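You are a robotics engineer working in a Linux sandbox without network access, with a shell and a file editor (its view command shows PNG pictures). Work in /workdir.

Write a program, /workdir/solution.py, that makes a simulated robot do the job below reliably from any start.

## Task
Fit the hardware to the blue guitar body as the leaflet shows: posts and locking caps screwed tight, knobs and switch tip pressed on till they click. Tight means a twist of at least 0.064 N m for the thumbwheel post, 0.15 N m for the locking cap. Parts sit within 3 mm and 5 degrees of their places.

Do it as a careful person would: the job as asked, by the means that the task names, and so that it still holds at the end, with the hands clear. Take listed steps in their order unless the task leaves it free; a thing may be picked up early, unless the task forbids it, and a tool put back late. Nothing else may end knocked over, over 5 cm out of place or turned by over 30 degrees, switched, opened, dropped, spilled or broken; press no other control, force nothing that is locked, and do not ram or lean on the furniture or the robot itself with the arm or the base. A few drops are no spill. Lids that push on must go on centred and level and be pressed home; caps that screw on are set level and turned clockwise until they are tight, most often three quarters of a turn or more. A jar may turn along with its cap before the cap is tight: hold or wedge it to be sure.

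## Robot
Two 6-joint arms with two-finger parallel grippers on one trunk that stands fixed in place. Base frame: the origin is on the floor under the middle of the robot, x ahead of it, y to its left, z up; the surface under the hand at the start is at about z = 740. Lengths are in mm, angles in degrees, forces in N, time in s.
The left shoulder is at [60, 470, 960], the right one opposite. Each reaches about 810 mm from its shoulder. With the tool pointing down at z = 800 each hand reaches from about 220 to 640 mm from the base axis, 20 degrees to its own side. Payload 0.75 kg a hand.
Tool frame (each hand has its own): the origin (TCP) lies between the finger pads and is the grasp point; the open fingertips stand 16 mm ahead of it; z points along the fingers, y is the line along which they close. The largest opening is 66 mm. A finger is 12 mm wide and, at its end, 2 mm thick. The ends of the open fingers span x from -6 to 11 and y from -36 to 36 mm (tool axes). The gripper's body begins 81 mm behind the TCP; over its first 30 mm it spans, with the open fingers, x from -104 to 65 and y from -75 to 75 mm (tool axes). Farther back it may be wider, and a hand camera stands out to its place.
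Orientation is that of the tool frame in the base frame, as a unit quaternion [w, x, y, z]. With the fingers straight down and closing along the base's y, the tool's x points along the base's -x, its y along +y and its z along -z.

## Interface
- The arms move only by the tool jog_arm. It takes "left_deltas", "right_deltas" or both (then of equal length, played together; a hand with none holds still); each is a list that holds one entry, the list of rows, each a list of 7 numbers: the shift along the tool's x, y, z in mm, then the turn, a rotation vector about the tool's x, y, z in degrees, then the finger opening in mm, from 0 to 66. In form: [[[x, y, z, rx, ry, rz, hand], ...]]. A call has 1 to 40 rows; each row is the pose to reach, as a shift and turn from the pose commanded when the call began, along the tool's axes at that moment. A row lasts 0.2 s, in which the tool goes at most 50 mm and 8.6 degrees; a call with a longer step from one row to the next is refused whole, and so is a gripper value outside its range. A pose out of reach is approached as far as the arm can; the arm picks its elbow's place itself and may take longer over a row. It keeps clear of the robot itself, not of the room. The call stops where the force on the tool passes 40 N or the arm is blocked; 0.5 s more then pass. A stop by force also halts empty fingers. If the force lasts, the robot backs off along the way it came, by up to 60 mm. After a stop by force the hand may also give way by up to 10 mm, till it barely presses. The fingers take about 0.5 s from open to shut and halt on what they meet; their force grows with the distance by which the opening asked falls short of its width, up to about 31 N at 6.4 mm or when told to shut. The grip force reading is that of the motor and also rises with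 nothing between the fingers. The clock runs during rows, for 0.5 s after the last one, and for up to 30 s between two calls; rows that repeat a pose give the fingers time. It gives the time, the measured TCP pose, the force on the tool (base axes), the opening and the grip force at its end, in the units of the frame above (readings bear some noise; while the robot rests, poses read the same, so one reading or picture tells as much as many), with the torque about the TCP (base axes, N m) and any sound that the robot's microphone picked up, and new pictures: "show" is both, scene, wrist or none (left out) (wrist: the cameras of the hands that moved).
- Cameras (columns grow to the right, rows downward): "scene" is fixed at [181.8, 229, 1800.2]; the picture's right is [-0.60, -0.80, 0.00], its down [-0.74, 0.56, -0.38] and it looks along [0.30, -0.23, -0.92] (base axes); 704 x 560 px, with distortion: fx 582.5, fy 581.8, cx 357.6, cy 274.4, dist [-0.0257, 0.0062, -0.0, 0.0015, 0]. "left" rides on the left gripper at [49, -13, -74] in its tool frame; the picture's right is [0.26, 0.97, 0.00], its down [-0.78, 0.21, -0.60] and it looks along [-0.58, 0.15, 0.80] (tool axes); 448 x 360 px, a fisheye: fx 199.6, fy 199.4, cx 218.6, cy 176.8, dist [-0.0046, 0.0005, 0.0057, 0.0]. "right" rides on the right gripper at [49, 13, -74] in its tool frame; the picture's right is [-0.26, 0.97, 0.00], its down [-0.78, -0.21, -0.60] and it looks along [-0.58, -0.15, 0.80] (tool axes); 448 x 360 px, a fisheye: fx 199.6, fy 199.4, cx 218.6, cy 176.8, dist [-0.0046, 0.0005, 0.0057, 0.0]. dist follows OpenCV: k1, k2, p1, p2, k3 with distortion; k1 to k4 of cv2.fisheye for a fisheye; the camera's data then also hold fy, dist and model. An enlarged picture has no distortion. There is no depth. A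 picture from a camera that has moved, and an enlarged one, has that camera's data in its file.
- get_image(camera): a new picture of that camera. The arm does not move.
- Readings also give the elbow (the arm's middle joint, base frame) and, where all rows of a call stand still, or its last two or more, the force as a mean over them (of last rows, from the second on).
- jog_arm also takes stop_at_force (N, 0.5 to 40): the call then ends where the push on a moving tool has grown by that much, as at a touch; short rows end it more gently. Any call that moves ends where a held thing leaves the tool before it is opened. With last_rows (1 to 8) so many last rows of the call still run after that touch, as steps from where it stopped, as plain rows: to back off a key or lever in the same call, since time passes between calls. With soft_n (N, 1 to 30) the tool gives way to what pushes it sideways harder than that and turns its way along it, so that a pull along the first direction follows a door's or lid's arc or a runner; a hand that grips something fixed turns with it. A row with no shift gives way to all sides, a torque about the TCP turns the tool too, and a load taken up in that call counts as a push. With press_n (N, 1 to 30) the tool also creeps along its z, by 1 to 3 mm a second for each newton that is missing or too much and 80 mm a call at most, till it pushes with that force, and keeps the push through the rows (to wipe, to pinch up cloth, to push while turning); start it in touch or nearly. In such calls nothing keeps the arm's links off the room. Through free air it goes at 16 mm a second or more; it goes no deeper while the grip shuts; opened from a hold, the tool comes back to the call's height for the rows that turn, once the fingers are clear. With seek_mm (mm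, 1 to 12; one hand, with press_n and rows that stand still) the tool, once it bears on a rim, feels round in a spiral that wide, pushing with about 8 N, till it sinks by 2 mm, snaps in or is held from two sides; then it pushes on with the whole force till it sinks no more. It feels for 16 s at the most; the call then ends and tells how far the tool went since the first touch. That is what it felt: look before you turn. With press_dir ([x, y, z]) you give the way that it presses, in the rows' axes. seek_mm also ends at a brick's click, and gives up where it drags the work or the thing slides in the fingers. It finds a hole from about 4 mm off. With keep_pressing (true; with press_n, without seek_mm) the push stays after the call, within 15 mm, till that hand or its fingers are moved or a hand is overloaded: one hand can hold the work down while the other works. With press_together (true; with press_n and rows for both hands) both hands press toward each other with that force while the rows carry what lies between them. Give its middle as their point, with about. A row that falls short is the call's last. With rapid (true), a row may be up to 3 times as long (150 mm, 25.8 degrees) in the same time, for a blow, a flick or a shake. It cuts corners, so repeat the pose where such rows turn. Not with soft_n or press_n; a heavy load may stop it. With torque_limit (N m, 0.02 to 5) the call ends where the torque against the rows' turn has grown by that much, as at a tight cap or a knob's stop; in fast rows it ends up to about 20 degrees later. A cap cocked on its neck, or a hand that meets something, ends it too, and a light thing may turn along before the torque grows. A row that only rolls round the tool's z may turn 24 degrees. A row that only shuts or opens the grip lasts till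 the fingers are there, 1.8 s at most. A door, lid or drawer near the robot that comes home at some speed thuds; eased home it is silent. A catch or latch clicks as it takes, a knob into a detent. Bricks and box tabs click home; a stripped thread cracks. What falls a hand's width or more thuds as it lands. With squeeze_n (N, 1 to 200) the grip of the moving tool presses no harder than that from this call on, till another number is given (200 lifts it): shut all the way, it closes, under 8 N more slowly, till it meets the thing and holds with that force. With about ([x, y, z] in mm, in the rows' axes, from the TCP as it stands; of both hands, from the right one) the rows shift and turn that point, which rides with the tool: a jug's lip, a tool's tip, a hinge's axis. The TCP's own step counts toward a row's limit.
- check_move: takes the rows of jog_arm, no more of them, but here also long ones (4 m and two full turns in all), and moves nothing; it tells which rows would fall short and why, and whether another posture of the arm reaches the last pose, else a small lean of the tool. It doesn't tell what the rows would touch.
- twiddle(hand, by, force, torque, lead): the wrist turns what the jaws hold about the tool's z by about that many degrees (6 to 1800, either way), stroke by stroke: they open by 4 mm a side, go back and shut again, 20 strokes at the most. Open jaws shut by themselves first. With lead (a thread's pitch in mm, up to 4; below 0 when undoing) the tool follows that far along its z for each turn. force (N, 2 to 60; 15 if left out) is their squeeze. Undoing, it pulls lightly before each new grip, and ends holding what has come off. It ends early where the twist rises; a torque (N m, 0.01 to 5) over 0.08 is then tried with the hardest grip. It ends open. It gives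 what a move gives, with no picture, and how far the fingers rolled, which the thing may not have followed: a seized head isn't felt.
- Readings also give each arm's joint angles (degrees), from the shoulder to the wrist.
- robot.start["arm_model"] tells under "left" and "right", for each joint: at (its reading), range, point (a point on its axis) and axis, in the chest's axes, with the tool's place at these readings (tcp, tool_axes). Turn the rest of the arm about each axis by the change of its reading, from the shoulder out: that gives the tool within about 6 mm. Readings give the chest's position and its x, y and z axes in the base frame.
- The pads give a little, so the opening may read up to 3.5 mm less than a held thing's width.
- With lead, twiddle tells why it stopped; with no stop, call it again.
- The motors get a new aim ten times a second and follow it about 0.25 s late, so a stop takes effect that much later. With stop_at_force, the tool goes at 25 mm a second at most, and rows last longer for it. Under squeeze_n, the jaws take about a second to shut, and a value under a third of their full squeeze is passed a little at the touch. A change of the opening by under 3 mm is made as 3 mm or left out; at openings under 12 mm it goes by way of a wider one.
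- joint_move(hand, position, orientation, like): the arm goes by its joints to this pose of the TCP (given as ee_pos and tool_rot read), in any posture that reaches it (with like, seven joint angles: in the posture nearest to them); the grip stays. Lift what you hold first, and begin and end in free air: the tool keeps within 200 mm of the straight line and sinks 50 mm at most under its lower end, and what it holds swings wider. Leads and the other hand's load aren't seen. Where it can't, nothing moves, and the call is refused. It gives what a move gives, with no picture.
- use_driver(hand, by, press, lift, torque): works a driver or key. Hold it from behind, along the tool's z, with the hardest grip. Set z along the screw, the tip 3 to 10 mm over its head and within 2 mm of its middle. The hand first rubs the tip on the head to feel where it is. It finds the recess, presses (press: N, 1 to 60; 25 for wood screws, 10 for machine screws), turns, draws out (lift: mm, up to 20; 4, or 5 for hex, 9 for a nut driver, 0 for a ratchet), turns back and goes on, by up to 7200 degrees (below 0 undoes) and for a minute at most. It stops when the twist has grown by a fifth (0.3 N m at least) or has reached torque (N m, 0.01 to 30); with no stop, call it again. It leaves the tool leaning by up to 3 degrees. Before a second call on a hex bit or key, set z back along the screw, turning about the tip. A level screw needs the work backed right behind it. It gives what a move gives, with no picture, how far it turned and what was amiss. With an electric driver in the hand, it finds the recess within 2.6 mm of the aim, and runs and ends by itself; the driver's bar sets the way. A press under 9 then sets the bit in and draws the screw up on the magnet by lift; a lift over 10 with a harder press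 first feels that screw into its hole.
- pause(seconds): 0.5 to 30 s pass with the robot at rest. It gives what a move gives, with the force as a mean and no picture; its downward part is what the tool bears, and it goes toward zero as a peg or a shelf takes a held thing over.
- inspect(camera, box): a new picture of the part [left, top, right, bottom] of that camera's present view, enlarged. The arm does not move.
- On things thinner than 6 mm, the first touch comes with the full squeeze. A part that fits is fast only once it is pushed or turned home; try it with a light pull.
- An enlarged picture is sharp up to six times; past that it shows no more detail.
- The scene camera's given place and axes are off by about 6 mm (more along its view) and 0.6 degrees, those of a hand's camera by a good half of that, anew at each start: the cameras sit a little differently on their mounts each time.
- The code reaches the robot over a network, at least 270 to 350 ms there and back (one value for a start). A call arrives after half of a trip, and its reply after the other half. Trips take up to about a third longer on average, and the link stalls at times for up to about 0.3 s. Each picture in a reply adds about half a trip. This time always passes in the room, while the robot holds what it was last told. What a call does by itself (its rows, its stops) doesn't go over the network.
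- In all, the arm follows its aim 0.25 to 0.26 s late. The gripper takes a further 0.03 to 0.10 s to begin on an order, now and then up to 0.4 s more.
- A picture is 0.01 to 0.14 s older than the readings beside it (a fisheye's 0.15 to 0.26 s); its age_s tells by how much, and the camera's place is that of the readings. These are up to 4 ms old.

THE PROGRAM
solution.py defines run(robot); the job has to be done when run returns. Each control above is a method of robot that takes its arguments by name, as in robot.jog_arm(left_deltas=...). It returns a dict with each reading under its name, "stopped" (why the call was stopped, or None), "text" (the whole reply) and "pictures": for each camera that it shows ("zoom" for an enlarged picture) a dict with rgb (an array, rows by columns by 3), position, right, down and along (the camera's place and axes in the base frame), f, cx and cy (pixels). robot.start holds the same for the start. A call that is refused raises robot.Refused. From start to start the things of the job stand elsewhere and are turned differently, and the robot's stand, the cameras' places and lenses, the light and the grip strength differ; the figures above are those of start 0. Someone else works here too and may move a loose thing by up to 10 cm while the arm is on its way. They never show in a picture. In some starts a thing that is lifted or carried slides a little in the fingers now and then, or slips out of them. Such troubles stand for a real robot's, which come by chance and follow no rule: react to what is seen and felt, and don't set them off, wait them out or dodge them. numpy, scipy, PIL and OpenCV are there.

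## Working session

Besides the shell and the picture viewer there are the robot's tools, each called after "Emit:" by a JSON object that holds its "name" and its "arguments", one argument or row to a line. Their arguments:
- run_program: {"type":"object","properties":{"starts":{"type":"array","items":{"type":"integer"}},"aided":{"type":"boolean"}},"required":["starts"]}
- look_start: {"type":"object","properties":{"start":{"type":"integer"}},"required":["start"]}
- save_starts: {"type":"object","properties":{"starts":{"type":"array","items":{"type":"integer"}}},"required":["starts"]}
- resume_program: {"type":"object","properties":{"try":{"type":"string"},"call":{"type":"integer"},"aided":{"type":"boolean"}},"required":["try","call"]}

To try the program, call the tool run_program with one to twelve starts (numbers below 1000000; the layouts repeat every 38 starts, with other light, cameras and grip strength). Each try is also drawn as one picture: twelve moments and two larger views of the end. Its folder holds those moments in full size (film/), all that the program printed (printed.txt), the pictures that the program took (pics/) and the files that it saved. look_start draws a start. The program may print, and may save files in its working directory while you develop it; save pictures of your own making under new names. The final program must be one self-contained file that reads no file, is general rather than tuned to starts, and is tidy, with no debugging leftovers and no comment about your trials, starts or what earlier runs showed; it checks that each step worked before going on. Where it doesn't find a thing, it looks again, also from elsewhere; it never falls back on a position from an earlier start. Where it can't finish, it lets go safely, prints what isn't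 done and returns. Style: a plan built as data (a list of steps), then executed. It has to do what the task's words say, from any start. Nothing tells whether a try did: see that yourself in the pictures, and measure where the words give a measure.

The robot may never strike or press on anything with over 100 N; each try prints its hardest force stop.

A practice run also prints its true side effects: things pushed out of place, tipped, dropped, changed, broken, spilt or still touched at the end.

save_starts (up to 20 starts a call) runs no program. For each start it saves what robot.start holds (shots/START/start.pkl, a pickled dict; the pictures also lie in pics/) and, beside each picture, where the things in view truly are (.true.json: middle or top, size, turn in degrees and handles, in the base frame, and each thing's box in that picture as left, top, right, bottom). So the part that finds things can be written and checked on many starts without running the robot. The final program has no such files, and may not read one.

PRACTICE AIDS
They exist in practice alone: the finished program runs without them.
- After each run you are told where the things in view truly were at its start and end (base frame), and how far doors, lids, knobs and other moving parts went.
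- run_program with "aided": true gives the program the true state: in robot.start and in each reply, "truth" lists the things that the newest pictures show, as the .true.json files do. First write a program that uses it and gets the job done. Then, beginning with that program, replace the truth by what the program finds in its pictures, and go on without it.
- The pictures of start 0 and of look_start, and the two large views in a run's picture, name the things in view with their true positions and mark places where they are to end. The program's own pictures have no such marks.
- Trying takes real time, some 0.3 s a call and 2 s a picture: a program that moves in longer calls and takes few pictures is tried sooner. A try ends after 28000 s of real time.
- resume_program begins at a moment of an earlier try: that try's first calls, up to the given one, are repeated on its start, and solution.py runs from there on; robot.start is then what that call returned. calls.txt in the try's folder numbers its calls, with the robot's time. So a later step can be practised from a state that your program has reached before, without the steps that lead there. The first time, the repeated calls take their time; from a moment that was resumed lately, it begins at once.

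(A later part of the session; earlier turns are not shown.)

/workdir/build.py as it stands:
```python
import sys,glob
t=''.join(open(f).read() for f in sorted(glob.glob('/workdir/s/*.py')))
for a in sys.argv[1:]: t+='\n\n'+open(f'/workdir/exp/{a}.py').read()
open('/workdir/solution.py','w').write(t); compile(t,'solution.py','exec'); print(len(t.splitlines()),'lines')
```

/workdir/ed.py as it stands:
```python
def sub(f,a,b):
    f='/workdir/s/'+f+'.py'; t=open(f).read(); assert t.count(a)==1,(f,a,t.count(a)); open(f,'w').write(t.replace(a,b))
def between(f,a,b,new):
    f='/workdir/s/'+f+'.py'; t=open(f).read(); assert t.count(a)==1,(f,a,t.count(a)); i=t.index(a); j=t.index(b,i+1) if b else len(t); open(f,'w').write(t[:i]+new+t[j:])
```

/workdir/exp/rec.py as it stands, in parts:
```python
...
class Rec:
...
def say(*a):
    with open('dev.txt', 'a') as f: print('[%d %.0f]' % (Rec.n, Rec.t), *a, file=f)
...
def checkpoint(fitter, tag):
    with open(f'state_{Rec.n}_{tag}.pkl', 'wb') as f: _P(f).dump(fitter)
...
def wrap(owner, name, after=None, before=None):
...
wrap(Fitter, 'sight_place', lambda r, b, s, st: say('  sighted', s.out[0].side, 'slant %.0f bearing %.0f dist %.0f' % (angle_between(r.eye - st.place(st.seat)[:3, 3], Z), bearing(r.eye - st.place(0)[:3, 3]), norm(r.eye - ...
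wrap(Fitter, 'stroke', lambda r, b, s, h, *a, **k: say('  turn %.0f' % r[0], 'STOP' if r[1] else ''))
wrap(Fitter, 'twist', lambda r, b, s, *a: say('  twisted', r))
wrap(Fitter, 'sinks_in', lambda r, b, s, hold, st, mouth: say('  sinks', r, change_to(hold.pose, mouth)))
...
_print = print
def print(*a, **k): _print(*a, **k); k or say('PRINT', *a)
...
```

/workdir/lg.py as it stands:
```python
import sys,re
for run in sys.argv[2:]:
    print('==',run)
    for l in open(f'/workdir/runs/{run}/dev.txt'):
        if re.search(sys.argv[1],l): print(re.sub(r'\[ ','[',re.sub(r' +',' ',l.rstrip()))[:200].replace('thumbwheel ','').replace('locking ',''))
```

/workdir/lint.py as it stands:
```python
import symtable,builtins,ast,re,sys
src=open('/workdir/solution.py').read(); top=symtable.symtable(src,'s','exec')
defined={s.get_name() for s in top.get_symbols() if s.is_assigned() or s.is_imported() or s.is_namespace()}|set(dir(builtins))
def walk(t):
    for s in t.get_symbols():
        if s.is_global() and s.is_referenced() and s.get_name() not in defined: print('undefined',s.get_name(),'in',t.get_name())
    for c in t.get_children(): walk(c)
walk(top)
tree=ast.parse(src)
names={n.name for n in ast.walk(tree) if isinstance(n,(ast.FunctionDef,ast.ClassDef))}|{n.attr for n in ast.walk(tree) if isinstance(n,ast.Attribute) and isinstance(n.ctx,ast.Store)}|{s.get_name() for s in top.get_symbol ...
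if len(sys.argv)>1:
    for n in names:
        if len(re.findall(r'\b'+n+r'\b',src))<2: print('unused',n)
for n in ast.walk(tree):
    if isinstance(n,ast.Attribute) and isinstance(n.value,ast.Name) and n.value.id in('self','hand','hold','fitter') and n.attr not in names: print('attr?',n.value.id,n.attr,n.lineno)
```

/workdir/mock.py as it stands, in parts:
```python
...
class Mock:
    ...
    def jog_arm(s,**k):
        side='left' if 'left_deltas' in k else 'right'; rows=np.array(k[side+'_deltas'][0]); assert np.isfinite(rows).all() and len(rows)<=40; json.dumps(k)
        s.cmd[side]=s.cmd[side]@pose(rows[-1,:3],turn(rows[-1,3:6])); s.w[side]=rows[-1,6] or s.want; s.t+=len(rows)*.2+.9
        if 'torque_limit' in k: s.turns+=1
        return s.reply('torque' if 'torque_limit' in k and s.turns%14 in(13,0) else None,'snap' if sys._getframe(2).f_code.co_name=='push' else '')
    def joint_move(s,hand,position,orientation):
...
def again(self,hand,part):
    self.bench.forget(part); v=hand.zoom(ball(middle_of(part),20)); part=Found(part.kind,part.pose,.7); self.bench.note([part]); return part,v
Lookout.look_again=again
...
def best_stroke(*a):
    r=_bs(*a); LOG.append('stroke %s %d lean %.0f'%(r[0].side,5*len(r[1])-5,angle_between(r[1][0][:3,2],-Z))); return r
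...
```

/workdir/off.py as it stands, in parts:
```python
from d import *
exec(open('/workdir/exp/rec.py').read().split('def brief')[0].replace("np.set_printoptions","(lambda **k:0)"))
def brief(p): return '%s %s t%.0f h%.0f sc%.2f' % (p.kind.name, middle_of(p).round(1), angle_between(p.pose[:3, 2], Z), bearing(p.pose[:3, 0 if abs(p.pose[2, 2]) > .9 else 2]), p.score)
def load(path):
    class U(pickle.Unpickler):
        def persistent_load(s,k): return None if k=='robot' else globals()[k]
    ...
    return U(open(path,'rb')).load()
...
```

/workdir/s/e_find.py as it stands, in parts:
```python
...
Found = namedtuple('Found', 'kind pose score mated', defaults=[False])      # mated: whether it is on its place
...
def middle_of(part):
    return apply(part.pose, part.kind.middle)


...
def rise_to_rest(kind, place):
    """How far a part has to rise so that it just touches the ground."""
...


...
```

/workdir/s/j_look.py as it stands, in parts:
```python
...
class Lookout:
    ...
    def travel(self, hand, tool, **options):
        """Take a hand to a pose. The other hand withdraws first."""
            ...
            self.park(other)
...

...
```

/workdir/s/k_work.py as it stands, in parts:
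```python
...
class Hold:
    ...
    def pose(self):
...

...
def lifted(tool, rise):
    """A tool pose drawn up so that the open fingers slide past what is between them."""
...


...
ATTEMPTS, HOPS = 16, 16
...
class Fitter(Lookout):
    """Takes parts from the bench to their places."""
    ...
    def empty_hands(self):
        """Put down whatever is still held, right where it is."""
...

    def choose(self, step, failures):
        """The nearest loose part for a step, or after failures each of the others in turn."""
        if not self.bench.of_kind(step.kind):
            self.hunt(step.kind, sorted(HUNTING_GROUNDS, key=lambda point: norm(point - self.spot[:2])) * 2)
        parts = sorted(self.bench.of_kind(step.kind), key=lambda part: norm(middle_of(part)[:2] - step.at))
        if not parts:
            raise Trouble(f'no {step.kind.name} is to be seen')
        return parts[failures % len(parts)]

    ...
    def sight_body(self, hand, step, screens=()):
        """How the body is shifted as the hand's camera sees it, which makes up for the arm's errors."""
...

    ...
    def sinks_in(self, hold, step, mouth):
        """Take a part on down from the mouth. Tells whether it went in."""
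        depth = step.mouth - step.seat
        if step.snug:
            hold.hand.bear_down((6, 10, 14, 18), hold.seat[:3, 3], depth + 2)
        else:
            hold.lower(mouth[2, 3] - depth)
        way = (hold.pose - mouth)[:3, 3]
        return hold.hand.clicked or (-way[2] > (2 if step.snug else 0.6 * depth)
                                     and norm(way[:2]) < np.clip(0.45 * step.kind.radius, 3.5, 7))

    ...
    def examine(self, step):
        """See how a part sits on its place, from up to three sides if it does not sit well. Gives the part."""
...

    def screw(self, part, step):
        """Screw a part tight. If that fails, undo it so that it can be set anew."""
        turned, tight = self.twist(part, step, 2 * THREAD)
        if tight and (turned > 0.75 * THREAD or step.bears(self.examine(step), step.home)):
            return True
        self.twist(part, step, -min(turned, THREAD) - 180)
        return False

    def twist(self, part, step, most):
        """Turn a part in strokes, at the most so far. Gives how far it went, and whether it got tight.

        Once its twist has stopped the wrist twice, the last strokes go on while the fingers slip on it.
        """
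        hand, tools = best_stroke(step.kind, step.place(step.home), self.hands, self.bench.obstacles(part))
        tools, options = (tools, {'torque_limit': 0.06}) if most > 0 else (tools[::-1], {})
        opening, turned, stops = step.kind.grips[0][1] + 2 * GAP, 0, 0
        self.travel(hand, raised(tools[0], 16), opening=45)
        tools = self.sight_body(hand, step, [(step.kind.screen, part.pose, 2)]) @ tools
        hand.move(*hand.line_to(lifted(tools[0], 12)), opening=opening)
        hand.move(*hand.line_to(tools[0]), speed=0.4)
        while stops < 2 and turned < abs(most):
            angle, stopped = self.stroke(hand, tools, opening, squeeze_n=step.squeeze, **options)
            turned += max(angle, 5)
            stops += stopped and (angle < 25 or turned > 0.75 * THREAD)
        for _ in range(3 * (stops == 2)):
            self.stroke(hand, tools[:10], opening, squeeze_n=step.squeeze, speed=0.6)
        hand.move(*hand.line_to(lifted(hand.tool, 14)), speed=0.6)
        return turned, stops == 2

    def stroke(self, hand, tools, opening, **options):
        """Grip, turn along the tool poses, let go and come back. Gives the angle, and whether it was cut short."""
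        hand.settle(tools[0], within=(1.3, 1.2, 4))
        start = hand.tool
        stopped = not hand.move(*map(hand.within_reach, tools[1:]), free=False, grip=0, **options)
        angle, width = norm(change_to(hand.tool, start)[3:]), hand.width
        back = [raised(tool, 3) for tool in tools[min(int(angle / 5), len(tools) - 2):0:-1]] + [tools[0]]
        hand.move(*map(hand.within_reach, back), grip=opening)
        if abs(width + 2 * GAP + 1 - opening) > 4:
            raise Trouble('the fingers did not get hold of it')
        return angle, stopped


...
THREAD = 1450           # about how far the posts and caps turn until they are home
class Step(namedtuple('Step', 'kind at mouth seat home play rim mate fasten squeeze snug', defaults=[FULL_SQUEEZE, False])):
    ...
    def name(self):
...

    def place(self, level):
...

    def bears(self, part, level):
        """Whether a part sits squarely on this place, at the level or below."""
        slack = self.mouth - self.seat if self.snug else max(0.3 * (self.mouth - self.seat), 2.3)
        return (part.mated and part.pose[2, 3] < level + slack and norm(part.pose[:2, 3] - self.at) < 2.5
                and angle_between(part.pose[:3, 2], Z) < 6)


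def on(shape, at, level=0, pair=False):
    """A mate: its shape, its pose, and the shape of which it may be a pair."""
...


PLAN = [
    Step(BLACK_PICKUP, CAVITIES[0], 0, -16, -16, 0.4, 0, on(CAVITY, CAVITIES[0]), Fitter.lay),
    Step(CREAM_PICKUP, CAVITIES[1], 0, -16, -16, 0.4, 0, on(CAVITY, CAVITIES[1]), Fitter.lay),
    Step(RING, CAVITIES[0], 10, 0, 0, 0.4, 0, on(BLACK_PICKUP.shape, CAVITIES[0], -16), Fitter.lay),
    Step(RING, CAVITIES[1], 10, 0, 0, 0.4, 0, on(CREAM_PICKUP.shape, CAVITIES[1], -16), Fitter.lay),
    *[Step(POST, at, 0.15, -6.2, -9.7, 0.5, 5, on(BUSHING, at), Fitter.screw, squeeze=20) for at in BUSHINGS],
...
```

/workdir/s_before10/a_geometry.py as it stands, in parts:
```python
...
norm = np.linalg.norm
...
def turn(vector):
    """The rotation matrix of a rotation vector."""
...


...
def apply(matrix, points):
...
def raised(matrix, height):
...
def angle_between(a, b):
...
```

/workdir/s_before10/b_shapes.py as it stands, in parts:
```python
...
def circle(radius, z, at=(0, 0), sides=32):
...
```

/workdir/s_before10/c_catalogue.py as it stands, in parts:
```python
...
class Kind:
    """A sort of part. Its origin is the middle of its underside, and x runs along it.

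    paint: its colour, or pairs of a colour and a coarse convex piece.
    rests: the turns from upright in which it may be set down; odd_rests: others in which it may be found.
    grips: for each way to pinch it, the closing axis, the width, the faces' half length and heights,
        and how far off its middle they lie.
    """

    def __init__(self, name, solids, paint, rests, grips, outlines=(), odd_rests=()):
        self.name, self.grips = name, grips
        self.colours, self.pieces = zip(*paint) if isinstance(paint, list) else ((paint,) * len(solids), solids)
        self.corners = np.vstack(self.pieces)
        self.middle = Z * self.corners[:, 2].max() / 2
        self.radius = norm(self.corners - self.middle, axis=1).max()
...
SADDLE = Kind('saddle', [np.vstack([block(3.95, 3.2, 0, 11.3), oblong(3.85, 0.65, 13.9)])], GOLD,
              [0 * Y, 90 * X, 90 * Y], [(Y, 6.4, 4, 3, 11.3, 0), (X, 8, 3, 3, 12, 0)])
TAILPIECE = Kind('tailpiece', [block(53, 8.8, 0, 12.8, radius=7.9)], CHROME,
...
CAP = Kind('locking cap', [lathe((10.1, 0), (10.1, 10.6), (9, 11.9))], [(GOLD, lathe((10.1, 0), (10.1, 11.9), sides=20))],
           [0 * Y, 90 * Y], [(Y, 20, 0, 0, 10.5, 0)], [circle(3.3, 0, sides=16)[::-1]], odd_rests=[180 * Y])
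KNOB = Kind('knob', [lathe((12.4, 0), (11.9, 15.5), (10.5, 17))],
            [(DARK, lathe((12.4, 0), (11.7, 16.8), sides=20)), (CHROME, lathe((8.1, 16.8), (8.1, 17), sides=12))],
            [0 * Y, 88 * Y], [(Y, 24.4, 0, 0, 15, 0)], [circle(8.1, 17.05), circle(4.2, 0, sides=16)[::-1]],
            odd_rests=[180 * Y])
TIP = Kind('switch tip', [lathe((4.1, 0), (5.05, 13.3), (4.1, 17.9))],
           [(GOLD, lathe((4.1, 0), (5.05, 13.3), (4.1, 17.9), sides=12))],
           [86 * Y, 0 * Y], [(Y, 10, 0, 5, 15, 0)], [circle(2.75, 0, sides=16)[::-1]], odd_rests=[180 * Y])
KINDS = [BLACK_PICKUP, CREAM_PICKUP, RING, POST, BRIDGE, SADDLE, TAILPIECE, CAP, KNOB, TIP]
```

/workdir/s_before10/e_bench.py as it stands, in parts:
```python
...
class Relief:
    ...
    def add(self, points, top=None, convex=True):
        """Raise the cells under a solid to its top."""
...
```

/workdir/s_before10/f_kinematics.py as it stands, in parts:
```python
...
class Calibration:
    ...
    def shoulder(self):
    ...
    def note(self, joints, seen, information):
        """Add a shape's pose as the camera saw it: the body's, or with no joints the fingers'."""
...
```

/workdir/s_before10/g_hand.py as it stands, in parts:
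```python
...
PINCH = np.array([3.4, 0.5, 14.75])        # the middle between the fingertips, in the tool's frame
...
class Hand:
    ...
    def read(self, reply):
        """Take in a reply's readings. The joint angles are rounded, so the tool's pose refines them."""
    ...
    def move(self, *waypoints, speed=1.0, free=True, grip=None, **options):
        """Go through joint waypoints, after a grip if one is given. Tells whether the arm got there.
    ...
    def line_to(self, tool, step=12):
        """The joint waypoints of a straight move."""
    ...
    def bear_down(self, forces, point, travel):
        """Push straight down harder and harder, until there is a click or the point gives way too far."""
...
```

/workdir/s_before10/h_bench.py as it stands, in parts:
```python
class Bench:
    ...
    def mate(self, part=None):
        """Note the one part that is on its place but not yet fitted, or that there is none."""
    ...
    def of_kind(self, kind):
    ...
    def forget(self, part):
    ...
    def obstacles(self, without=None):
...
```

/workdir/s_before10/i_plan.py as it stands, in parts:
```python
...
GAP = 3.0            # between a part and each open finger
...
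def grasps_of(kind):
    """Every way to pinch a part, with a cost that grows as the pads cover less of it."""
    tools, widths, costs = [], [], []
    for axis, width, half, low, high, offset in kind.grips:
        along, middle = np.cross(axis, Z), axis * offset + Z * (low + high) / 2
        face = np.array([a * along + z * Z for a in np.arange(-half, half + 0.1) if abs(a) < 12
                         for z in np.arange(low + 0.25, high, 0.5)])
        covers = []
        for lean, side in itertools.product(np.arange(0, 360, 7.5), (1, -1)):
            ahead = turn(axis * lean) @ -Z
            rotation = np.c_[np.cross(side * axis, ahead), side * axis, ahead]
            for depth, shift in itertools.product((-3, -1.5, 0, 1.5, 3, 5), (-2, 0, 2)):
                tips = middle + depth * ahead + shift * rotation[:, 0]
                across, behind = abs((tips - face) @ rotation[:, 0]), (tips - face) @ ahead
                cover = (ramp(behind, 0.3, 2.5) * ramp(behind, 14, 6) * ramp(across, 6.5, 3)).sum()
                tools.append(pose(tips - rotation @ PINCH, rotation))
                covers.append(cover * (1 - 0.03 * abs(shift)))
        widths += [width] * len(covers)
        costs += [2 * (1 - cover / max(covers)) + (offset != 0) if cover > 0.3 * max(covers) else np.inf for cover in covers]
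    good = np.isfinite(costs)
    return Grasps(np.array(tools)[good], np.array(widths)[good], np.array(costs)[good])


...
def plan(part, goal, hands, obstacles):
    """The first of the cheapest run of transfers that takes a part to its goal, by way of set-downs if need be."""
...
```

```bash
cd /workdir && cat > e2.py <<'E'
from ed import *
sub('i_plan','''        along, middle = np.cross(axis, Z), axis * offset + Z * (low + high) / 2
        face = np.array([a * along + z * Z for a''','''        up = X if axis[2] else Z
        along, middle = np.cross(axis, up), axis * offset + up * (low + high) / 2
        face = np.array([a * along + z * up for a''')
sub('i_plan','ahead = turn(axis * lean) @ -Z','ahead = turn(axis * lean) @ -up')
sub('i_plan','''        costs += [2 * (1 - cover / max(covers)) + (offset != 0) if cover > 0.3 * max(covers) else np.inf for cover in covers]
''','''        shares = np.array(covers) / max(covers)
        costs += [*np.where(shares > 0.3, 2 * (1 - shares) + (offset != 0) + 2 * axis[2], np.inf)]
''')
sub('c_catalogue','(X, 8, 3, 3, 12, 0)])','(X, 8, 3, 3, 12, 0), (Z, 13.9, 1, -4, 4, 6.95)])')
sub('c_catalogue','''[(Y, 20, 0, 0, 10.5, 0)], [circle(3.3, 0, sides=16)[::-1]], odd_rests=[180 * Y])''','''[(Y, 20, 0, 0, 10.5, 0), (Z, 11.9, 6, -6, 6, 5.95)],
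           [circle(3.3, 0, sides=16)[::-1]], odd_rests=[180 * Y])''')
sub('c_catalogue','''[(Y, 24.4, 0, 0, 15, 0)], [circle(8.1, 17.05), circle(4.2, 0, sides=16)[::-1]],
            odd_rests=[180 * Y])''','''[(Y, 24.4, 0, 0, 15, 0), (Z, 17, 7, -7, 7, 8.5)],
            [circle(8.1, 17.05), circle(4.2, 0, sides=16)[::-1]], odd_rests=[180 * Y])''')
sub('c_catalogue','''[(Y, 10, 0, 5, 15, 0)], [circle(2.75, 0, sides=16)[::-1]], odd_rests=[180 * Y])''','''[(Y, 10, 0, 5, 15, 0), (Z, 17.9, 3, -3, 3, 8.95)],
           [circle(2.75, 0, sides=16)[::-1]], odd_rests=[180 * Y])''')
sub('c_catalogue','''    grips: for each way to pinch it, the closing axis, the width, the faces' half length and heights,
        and how far off its middle they lie.''','''    grips: for each way to pinch it, the closing axis, the width, the faces' half length and heights,
        and how far along that axis their middle lies.''')
sub('k_work','bear_down((6, 10, 14, 18), hold','bear_down((6, 10, 14, 18, 22), hold')
between('k_work','    def screw(self, part, step):','    def stroke(self','''    def screw(self, part, step):
        """Screw a part home and tight. If that fails, undo it so that it can be set anew."""
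        for _ in range(2):
            self.twist(part, step, 1.6 * THREAD)
            part = self.examine(step)
            if step.bears(part, step.home):
                return True
        self.twist(part, step, -1.2 * THREAD)
        return False

    def twist(self, part, step, most):
        """Turn a part in strokes until its twist stops the wrist, at the most so far.

        The twist is heeded at first, lest the part be cocked, and again once the fingers have slipped on it a while.
        """
        hand, tools = best_stroke(step.kind, step.place(step.home), self.hands, self.bench.obstacles(part))
        tools, opening, turned, stops = tools if most > 0 else tools[::-1], step.kind.grips[0][1] + 2 * GAP, 0, 0
        self.travel(hand, raised(tools[0], 16), opening=45)
        tools = self.sight_body(hand, step, [(step.kind.screen, part.pose, 2)]) @ tools
        hand.move(*hand.line_to(lifted(tools[0], 12)), opening=opening)
        hand.move(*hand.line_to(tools[0]), speed=0.4)
        while turned < abs(most) and stops < (2 if turned > THREAD else 5):
            limit = {} if most < 0 or 300 < turned < 1.15 * THREAD else {'torque_limit': 0.09}
            angle, stopped = self.stroke(hand, tools, opening, squeeze_n=step.squeeze, **limit)
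            turned, stops = turned + max(angle, 5), stops + 1 if stopped and angle < 60 else 0
        hand.move(*hand.line_to(lifted(hand.tool, 14)), speed=0.6)

''')
between('k_work','        slack = self.mouth - self.seat if self.snug','\n\ndef on(','''        slack = self.mouth - self.seat if self.snug else 2.4
        return (part.mated and part.pose[2, 3] < level + slack and norm(part.pose[:2, 3] - self.at) < 2.5
                and angle_between(part.pose[:3, 2], Z) < (4 if self.kind.radius > 30 else 6))
''')
sub('k_work','''parts = sorted(self.bench.of_kind(step.kind), key=lambda part: norm(middle_of(part)[:2] - step.at))''','''parts = sorted(self.bench.of_kind(step.kind), key=lambda part: norm(middle_of(part)[:2] - step.at) - 500 * part.score)''')
sub('k_work','"""The nearest loose part for a step, or after failures each of the others in turn."""','"""The nearest and best seen loose part for a step, or after failures each of the others in turn."""')
E
python3 e2.py; ls runs/012_start11/*.pkl; python3 lg.py 'STEP|plan|PRINT|hunted|found switch' 012_start11 | head -20; python3 mock.py runs/012_start11/state_*_19.pkl '[19]'
```

```text
runs/012_start11/fits.pkl
runs/012_start11/log.pkl
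runs/012_start11/places.pkl
runs/012_start11/seen.pkl
runs/012_start11/state_125_14.pkl
runs/012_start11/state_49_19.pkl
runs/012_start11/state_82_13.pkl
== 012_start11
[38 114] found switch tip [-176.2 -275.7 -48.4] t86 h91 sc0.73
[49 129] STEP switch tip at (78, -144)
[52 135] PRINT switch tip at (78, -144): no grasp takes the switch tip to its place; looking again
[55 140] found switch tip [-176.3 -274.9 -47.9] t82 h93 sc0.76
[55 140] hunted switch tip 1
[55 140] PRINT switch tip at (78, -144): no grasp takes the switch tip to its place; looking again
[59 146] found switch tip [-175.2 -277.2 -48.6] t89 h91 sc0.74
[60 146] hunted switch tip 1
[60 146] PRINT switch tip at (78, -144): no grasp takes the switch tip to its place; looking again
[63 156] found switch tip [-176.8 -275.2 -48.4] t86 h92 sc0.66
[63 156] hunted switch tip 1
[63 156] PRINT switch tip at (78, -144): no grasp takes the switch tip to its place; looking again
[66 162] found switch tip [-177.4 -273.2 -48.3] t86 h91 sc0.78
[67 162] hunted switch tip 1
[67 162] PRINT switch tip at (78, -144): no grasp takes the switch tip to its place; looking again
[70 169] found switch tip [-175.1 -275. -48.3] t86 h89 sc0.72
[70 169] hunted switch tip 1
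[70 169] PRINT switch tip at (78, -144): no grasp takes the switch tip to its place; looking again
[74 182] hunted switch tip 0
TROUBLE 16 attempts were not enough
19 switch tip at (78, -144) sim 308 cpu 17 [r via 4>4] [r via 4>4] [r via 4>4] [r via 4>4] [r via 4>4] [r via 4>4] [r via 4>4] [r via 4>4] [r via 4>4] [r via 4>4] [r via 4>4] [r via 4>4] [r via 4>4] [r via 4>4] [r via 4>4] [r via 4>4]
```

```bash
cd /workdir && cat > t3.py <<'E'
from off import *
f=load(glob.glob('runs/012_start11/state_*_19.pkl')[0])
part=f.bench.of_kind(TIP)[0]; step=PLAN[19]
for k in range(4):
    t=time.time(); r=plan(part,step.place(step.seat),f.hands,f.bench.obstacles(part))
    print(brief(part),'->',brief(part._replace(pose=r.target)),r.hand.side,r.final,r.width,apply(r.grasp,PINCH),apply(r.source@r.grasp,PINCH),(r.source@r.grasp)[:3,2],time.time()-t)
    if r.final: break
    f.bench.forget(part); part=Found(TIP,r.target,.7); f.bench.note([part])
print([h.model.shoulder[:3,3] for h in f.hands])
E
python3 t3.py
```

```text
switch tip [-176.2 -275.7  -48.4] t86 h91 sc0.73 -> switch tip [ -82.  -238.   -39.3] t86 h120 sc0.73 right False 17.9 [-1.5  -2.    8.95] [-178.2  -275.64  -49.88] [-0.    0.06 -1.  ] 1.0770673751831055
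switch tip [ -82.  -238.   -39.3] t86 h120 sc0.70 -> switch tip [  78.  -144.    13.8] t0 h-105 sc0.70 right True 10.0 [-1.6   0.    6.77] [ -80.97 -239.79  -41.01] [ 0.22 -0.38 -0.9 ] 0.08708477020263672
[array([-433.52,  475.12,  167.27]), array([-433.65, -465.95,  165.16])]
```

```bash
cd /workdir && python3 - <<'E'
t=open('mock.py').read()
t=t.replace("part=Found(part.kind,part.pose,.7); self","part=Found(part.kind,part.pose if part.score else raised(part.pose,rise_to_rest(part.kind,part.pose)),.7); self")
t=t.replace("'torque' if 'torque_limit' in k and s.turns%14 in(13,0) else None","None")
open('mock.py','w').write(t)
t=open('exp/rec.py').read()
t=t.replace("wrap(Fitter, 'twist', lambda r, b, s, *a: say('  twisted', r))","wrap(Fitter, 'twist', lambda r, b, s, *a: say('  twisted'))")
t=t.replace("wrap(Fitter, 'stroke', lambda r, b, s, h, *a, **k: say('  turn %.0f' % r[0], 'STOP' if r[1] else ''))","wrap(Fitter, 'stroke', lambda r, b, s, h, *a, **k: say('  turn %.0f' % r[0], 'STOP' if r[1] else '', 'wary' if 'torque_limit' in k else ''))")
open('exp/rec.py','w').write(t)
E
cat > exp/x5.py <<'E'
LIMIT = 3400
NEEDS = {2: [0], 3: [1], 6: [4, 5], **{k: [6] for k in range(7, 13)}, 14: [13], 15: [13]}
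_carry, _advance, FAILED = Fitter.carry_out, Fitter.advance, set()
def carry_out(self, step):
    k = next(i for i, p in enumerate(PLAN) if p is step); t = Rec.t
    if FAILED & set(NEEDS.get(k, [])): return FAILED.add(k)
    say('STEP', k, step.name, 'known', ''.join(sorted(p.kind.name.split()[-1][0] for p in self.bench.loose)))
    lenses = [h.lens for h in self.hands]
    for h in self.hands: h.lens.slope = h.lens.rgb = None; h.reply = {**h.reply, 'pictures': {}}
    checkpoint(self, k)
    try: _carry(self, step); say('DONE', k, '%.0f s' % (Rec.t - t))
    except Trouble as e: print('FAILED', k, e); FAILED.add(k); self.empty_hands(); self.bench.mate(None)
def advance(self, *a):
    if Rec.t > LIMIT: raise RuntimeError('late')
    return _advance(self, *a)
Fitter.carry_out, Fitter.advance, ATTEMPTS = carry_out, advance, 10
_run = run
def run(robot):
    robot = Rec(robot); t0 = time.process_time()
    try: _run(robot)
    except Exception: say(traceback.format_exc()); _print(traceback.format_exc()[-200:])
    say('END cpu', time.process_time() - t0)
E
df -h . | tail -1; du -sh runs; (python3 mock.py runs/012_start11/state_*_19.pkl 'range(20)' > m1.txt &  python3 mock.py runs/012_start8/state_*_19.pkl 'range(20)' > m2.txt; wait); cat m1.txt m2.txt | cut -c1-150; python3 build.py rec x5; python3 lint.py
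```

```text
/dev/vda        252G  4.5G   77G   6% /
2.7G	runs
0 black pickup at (0, 0) sim 47 cpu 1 [l F 30>38] l31/156
1 cream pickup at (0, -88) sim 70 cpu 1 [l via 8>8] [r F 7>8] r43/154
2 pickup ring at (0, 0) sim 46 cpu 1 [l F 30>30] l46/153
3 pickup ring at (0, -88) sim 61 cpu 1 [l via 0>0] [r F 45>45] r33/153
TROUBLE 16 attempts were not enough
4 thumbwheel post at (43, 44) sim 10740 cpu 60 [r via 38>38] [r F 52>38] r21/144 stroke left 85 lean 25 l43/142 stroke left 85 lean 25 l43/142 stroke 
TROUBLE 16 attempts were not enough
5 thumbwheel post at (-43, 44) sim 8951 cpu 54 [l F 30>30] l30/143 stroke left 180 lean 0 l43/142 stroke left 180 lean 0 l15/145 stroke left 180 lean 
6 bridge at (0, 44) sim 38 cpu 1 [r F 45>45] r32/156
7 saddle at (26.25, 44) sim 52 cpu 1 [l F 22>23] l44/134
8 saddle at (15.75, 44) sim 44 cpu 1 [l F 22>23] l44/134
9 saddle at (5.25, 44) sim 39 cpu 0 [l F 22>23] l44/134
10 saddle at (-5.25, 44) sim 44 cpu 1 [l F 23>23] l44/134
11 saddle at (-15.75, 44) sim 39 cpu 0 [l F 15>15] l44/134
12 saddle at (-26.25, 44) sim 42 cpu 0 [l F 8>8] l44/134
13 tailpiece at (0, 92) sim 77 cpu 1 [r via 1>0] [l F 15>15] l45/156
TROUBLE 16 attempts were not enough
14 locking cap at (43, 92) sim 9691 cpu 55 [r F 45>45] r22/136 stroke left 130 lean 20 l45/135 stroke left 130 lean 20 l64/133 stroke left 130 lean 20
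TROUBLE 16 attempts were not enough
15 locking cap at (-43, 92) sim 8875 cpu 56 [l F 15>15] l45/135 stroke left 180 lean 0 l45/135 stroke left 180 lean 0 l32/136 stroke left 180 lean 0 l
16 knob at (-92, 18) sim 52 cpu 1 [r F 15>15] r44/139
17 knob at (-108, 72) sim 58 cpu 1 [r F 23>23] r44/139
18 knob at (-92, 128) sim 57 cpu 1 [r F 30>30] r32/140
19 switch tip at (78, -144) sim 68 cpu 2 [r via 4>4] [r F 26>60] r31/137
0 black pickup at (0, 0) sim 74 cpu 1 [l via 22>23] [r F 15>15] r43/154
1 cream pickup at (0, -88) sim 69 cpu 1 [l via 23>23] [r F 15>15] r31/156
2 pickup ring at (0, 0) sim 68 cpu 1 [l via 0>0] [r F 7>8] r46/153
3 pickup ring at (0, -88) sim 72 cpu 1 [l via 0>0] [r F 15>15] r33/153
TROUBLE 16 attempts were not enough
4 thumbwheel post at (43, 44) sim 8359 cpu 52 [r via 0>43] [r F 32>15] r33/143 stroke right 180 lean 5 r43/142 stroke right 180 lean 5 r30/143 stroke 
TROUBLE 16 attempts were not enough
5 thumbwheel post at (-43, 44) sim 9012 cpu 54 [r F 8>8] r33/143 stroke right 180 lean 0 r43/142 stroke right 180 lean 0 r15/145 stroke right 180 lean
6 bridge at (0, 44) sim 33 cpu 0 [r F 0>0] r45/155
7 saddle at (26.25, 44) sim 54 cpu 1 [l F 38>38] l44/134
8 saddle at (15.75, 44) sim 38 cpu 1 [l F 45>45] l32/135
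9 saddle at (5.25, 44) sim 36 cpu 1 [l F 45>45] l32/135
10 saddle at (-5.25, 44) sim 49 cpu 1 [l F 38>38] l44/134
11 saddle at (-15.75, 44) sim 41 cpu 0 [l F 45>45] l32/135
12 saddle at (-26.25, 44) sim 41 cpu 1 [l F 30>30] l44/134
13 tailpiece at (0, 92) sim 45 cpu 1 [r F 15>15] r45/156
TROUBLE 16 attempts were not enough
14 locking cap at (43, 92) sim 9777 cpu 57 [r F 23>23] r45/135 stroke right 125 lean 25 r45/135 stroke right 125 lean 25 r45/135 stroke right 125 lean
TROUBLE 16 attempts were not enough
15 locking cap at (-43, 92) sim 9026 cpu 56 [r F 23>23] r45/135 stroke right 180 lean 0 r45/135 stroke right 180 lean 0 r22/136 stroke right 180 lean 
16 knob at (-92, 18) sim 46 cpu 1 [r F 0>0] r34/139
17 knob at (-108, 72) sim 45 cpu 1 [r F 0>0] r34/139
18 knob at (-92, 128) sim 50 cpu 1 [r F 7>8] r44/139
19 switch tip at (78, -144) sim 42 cpu 1 [r F 34>53] r44/136
2193 lines
attr? self STIFFNESS 1152
attr? self snug 2036
attr? self SIZE 461
attr? self SPREAD 859
attr? self MOUNT 867
attr? self OFFSET 870
attr? self SPREAD 896
attr? self SPREAD 903
attr? self mouth 2036
attr? self SPREAD 858
attr? self SHIFT 863
attr? self FLEX 870
attr? self OFFSET 886
attr? self CORNER 474
attr? self CORNER 465
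attr? self SIZE 475
attr? self SIZE 475
attr? self OFFSET 881
```

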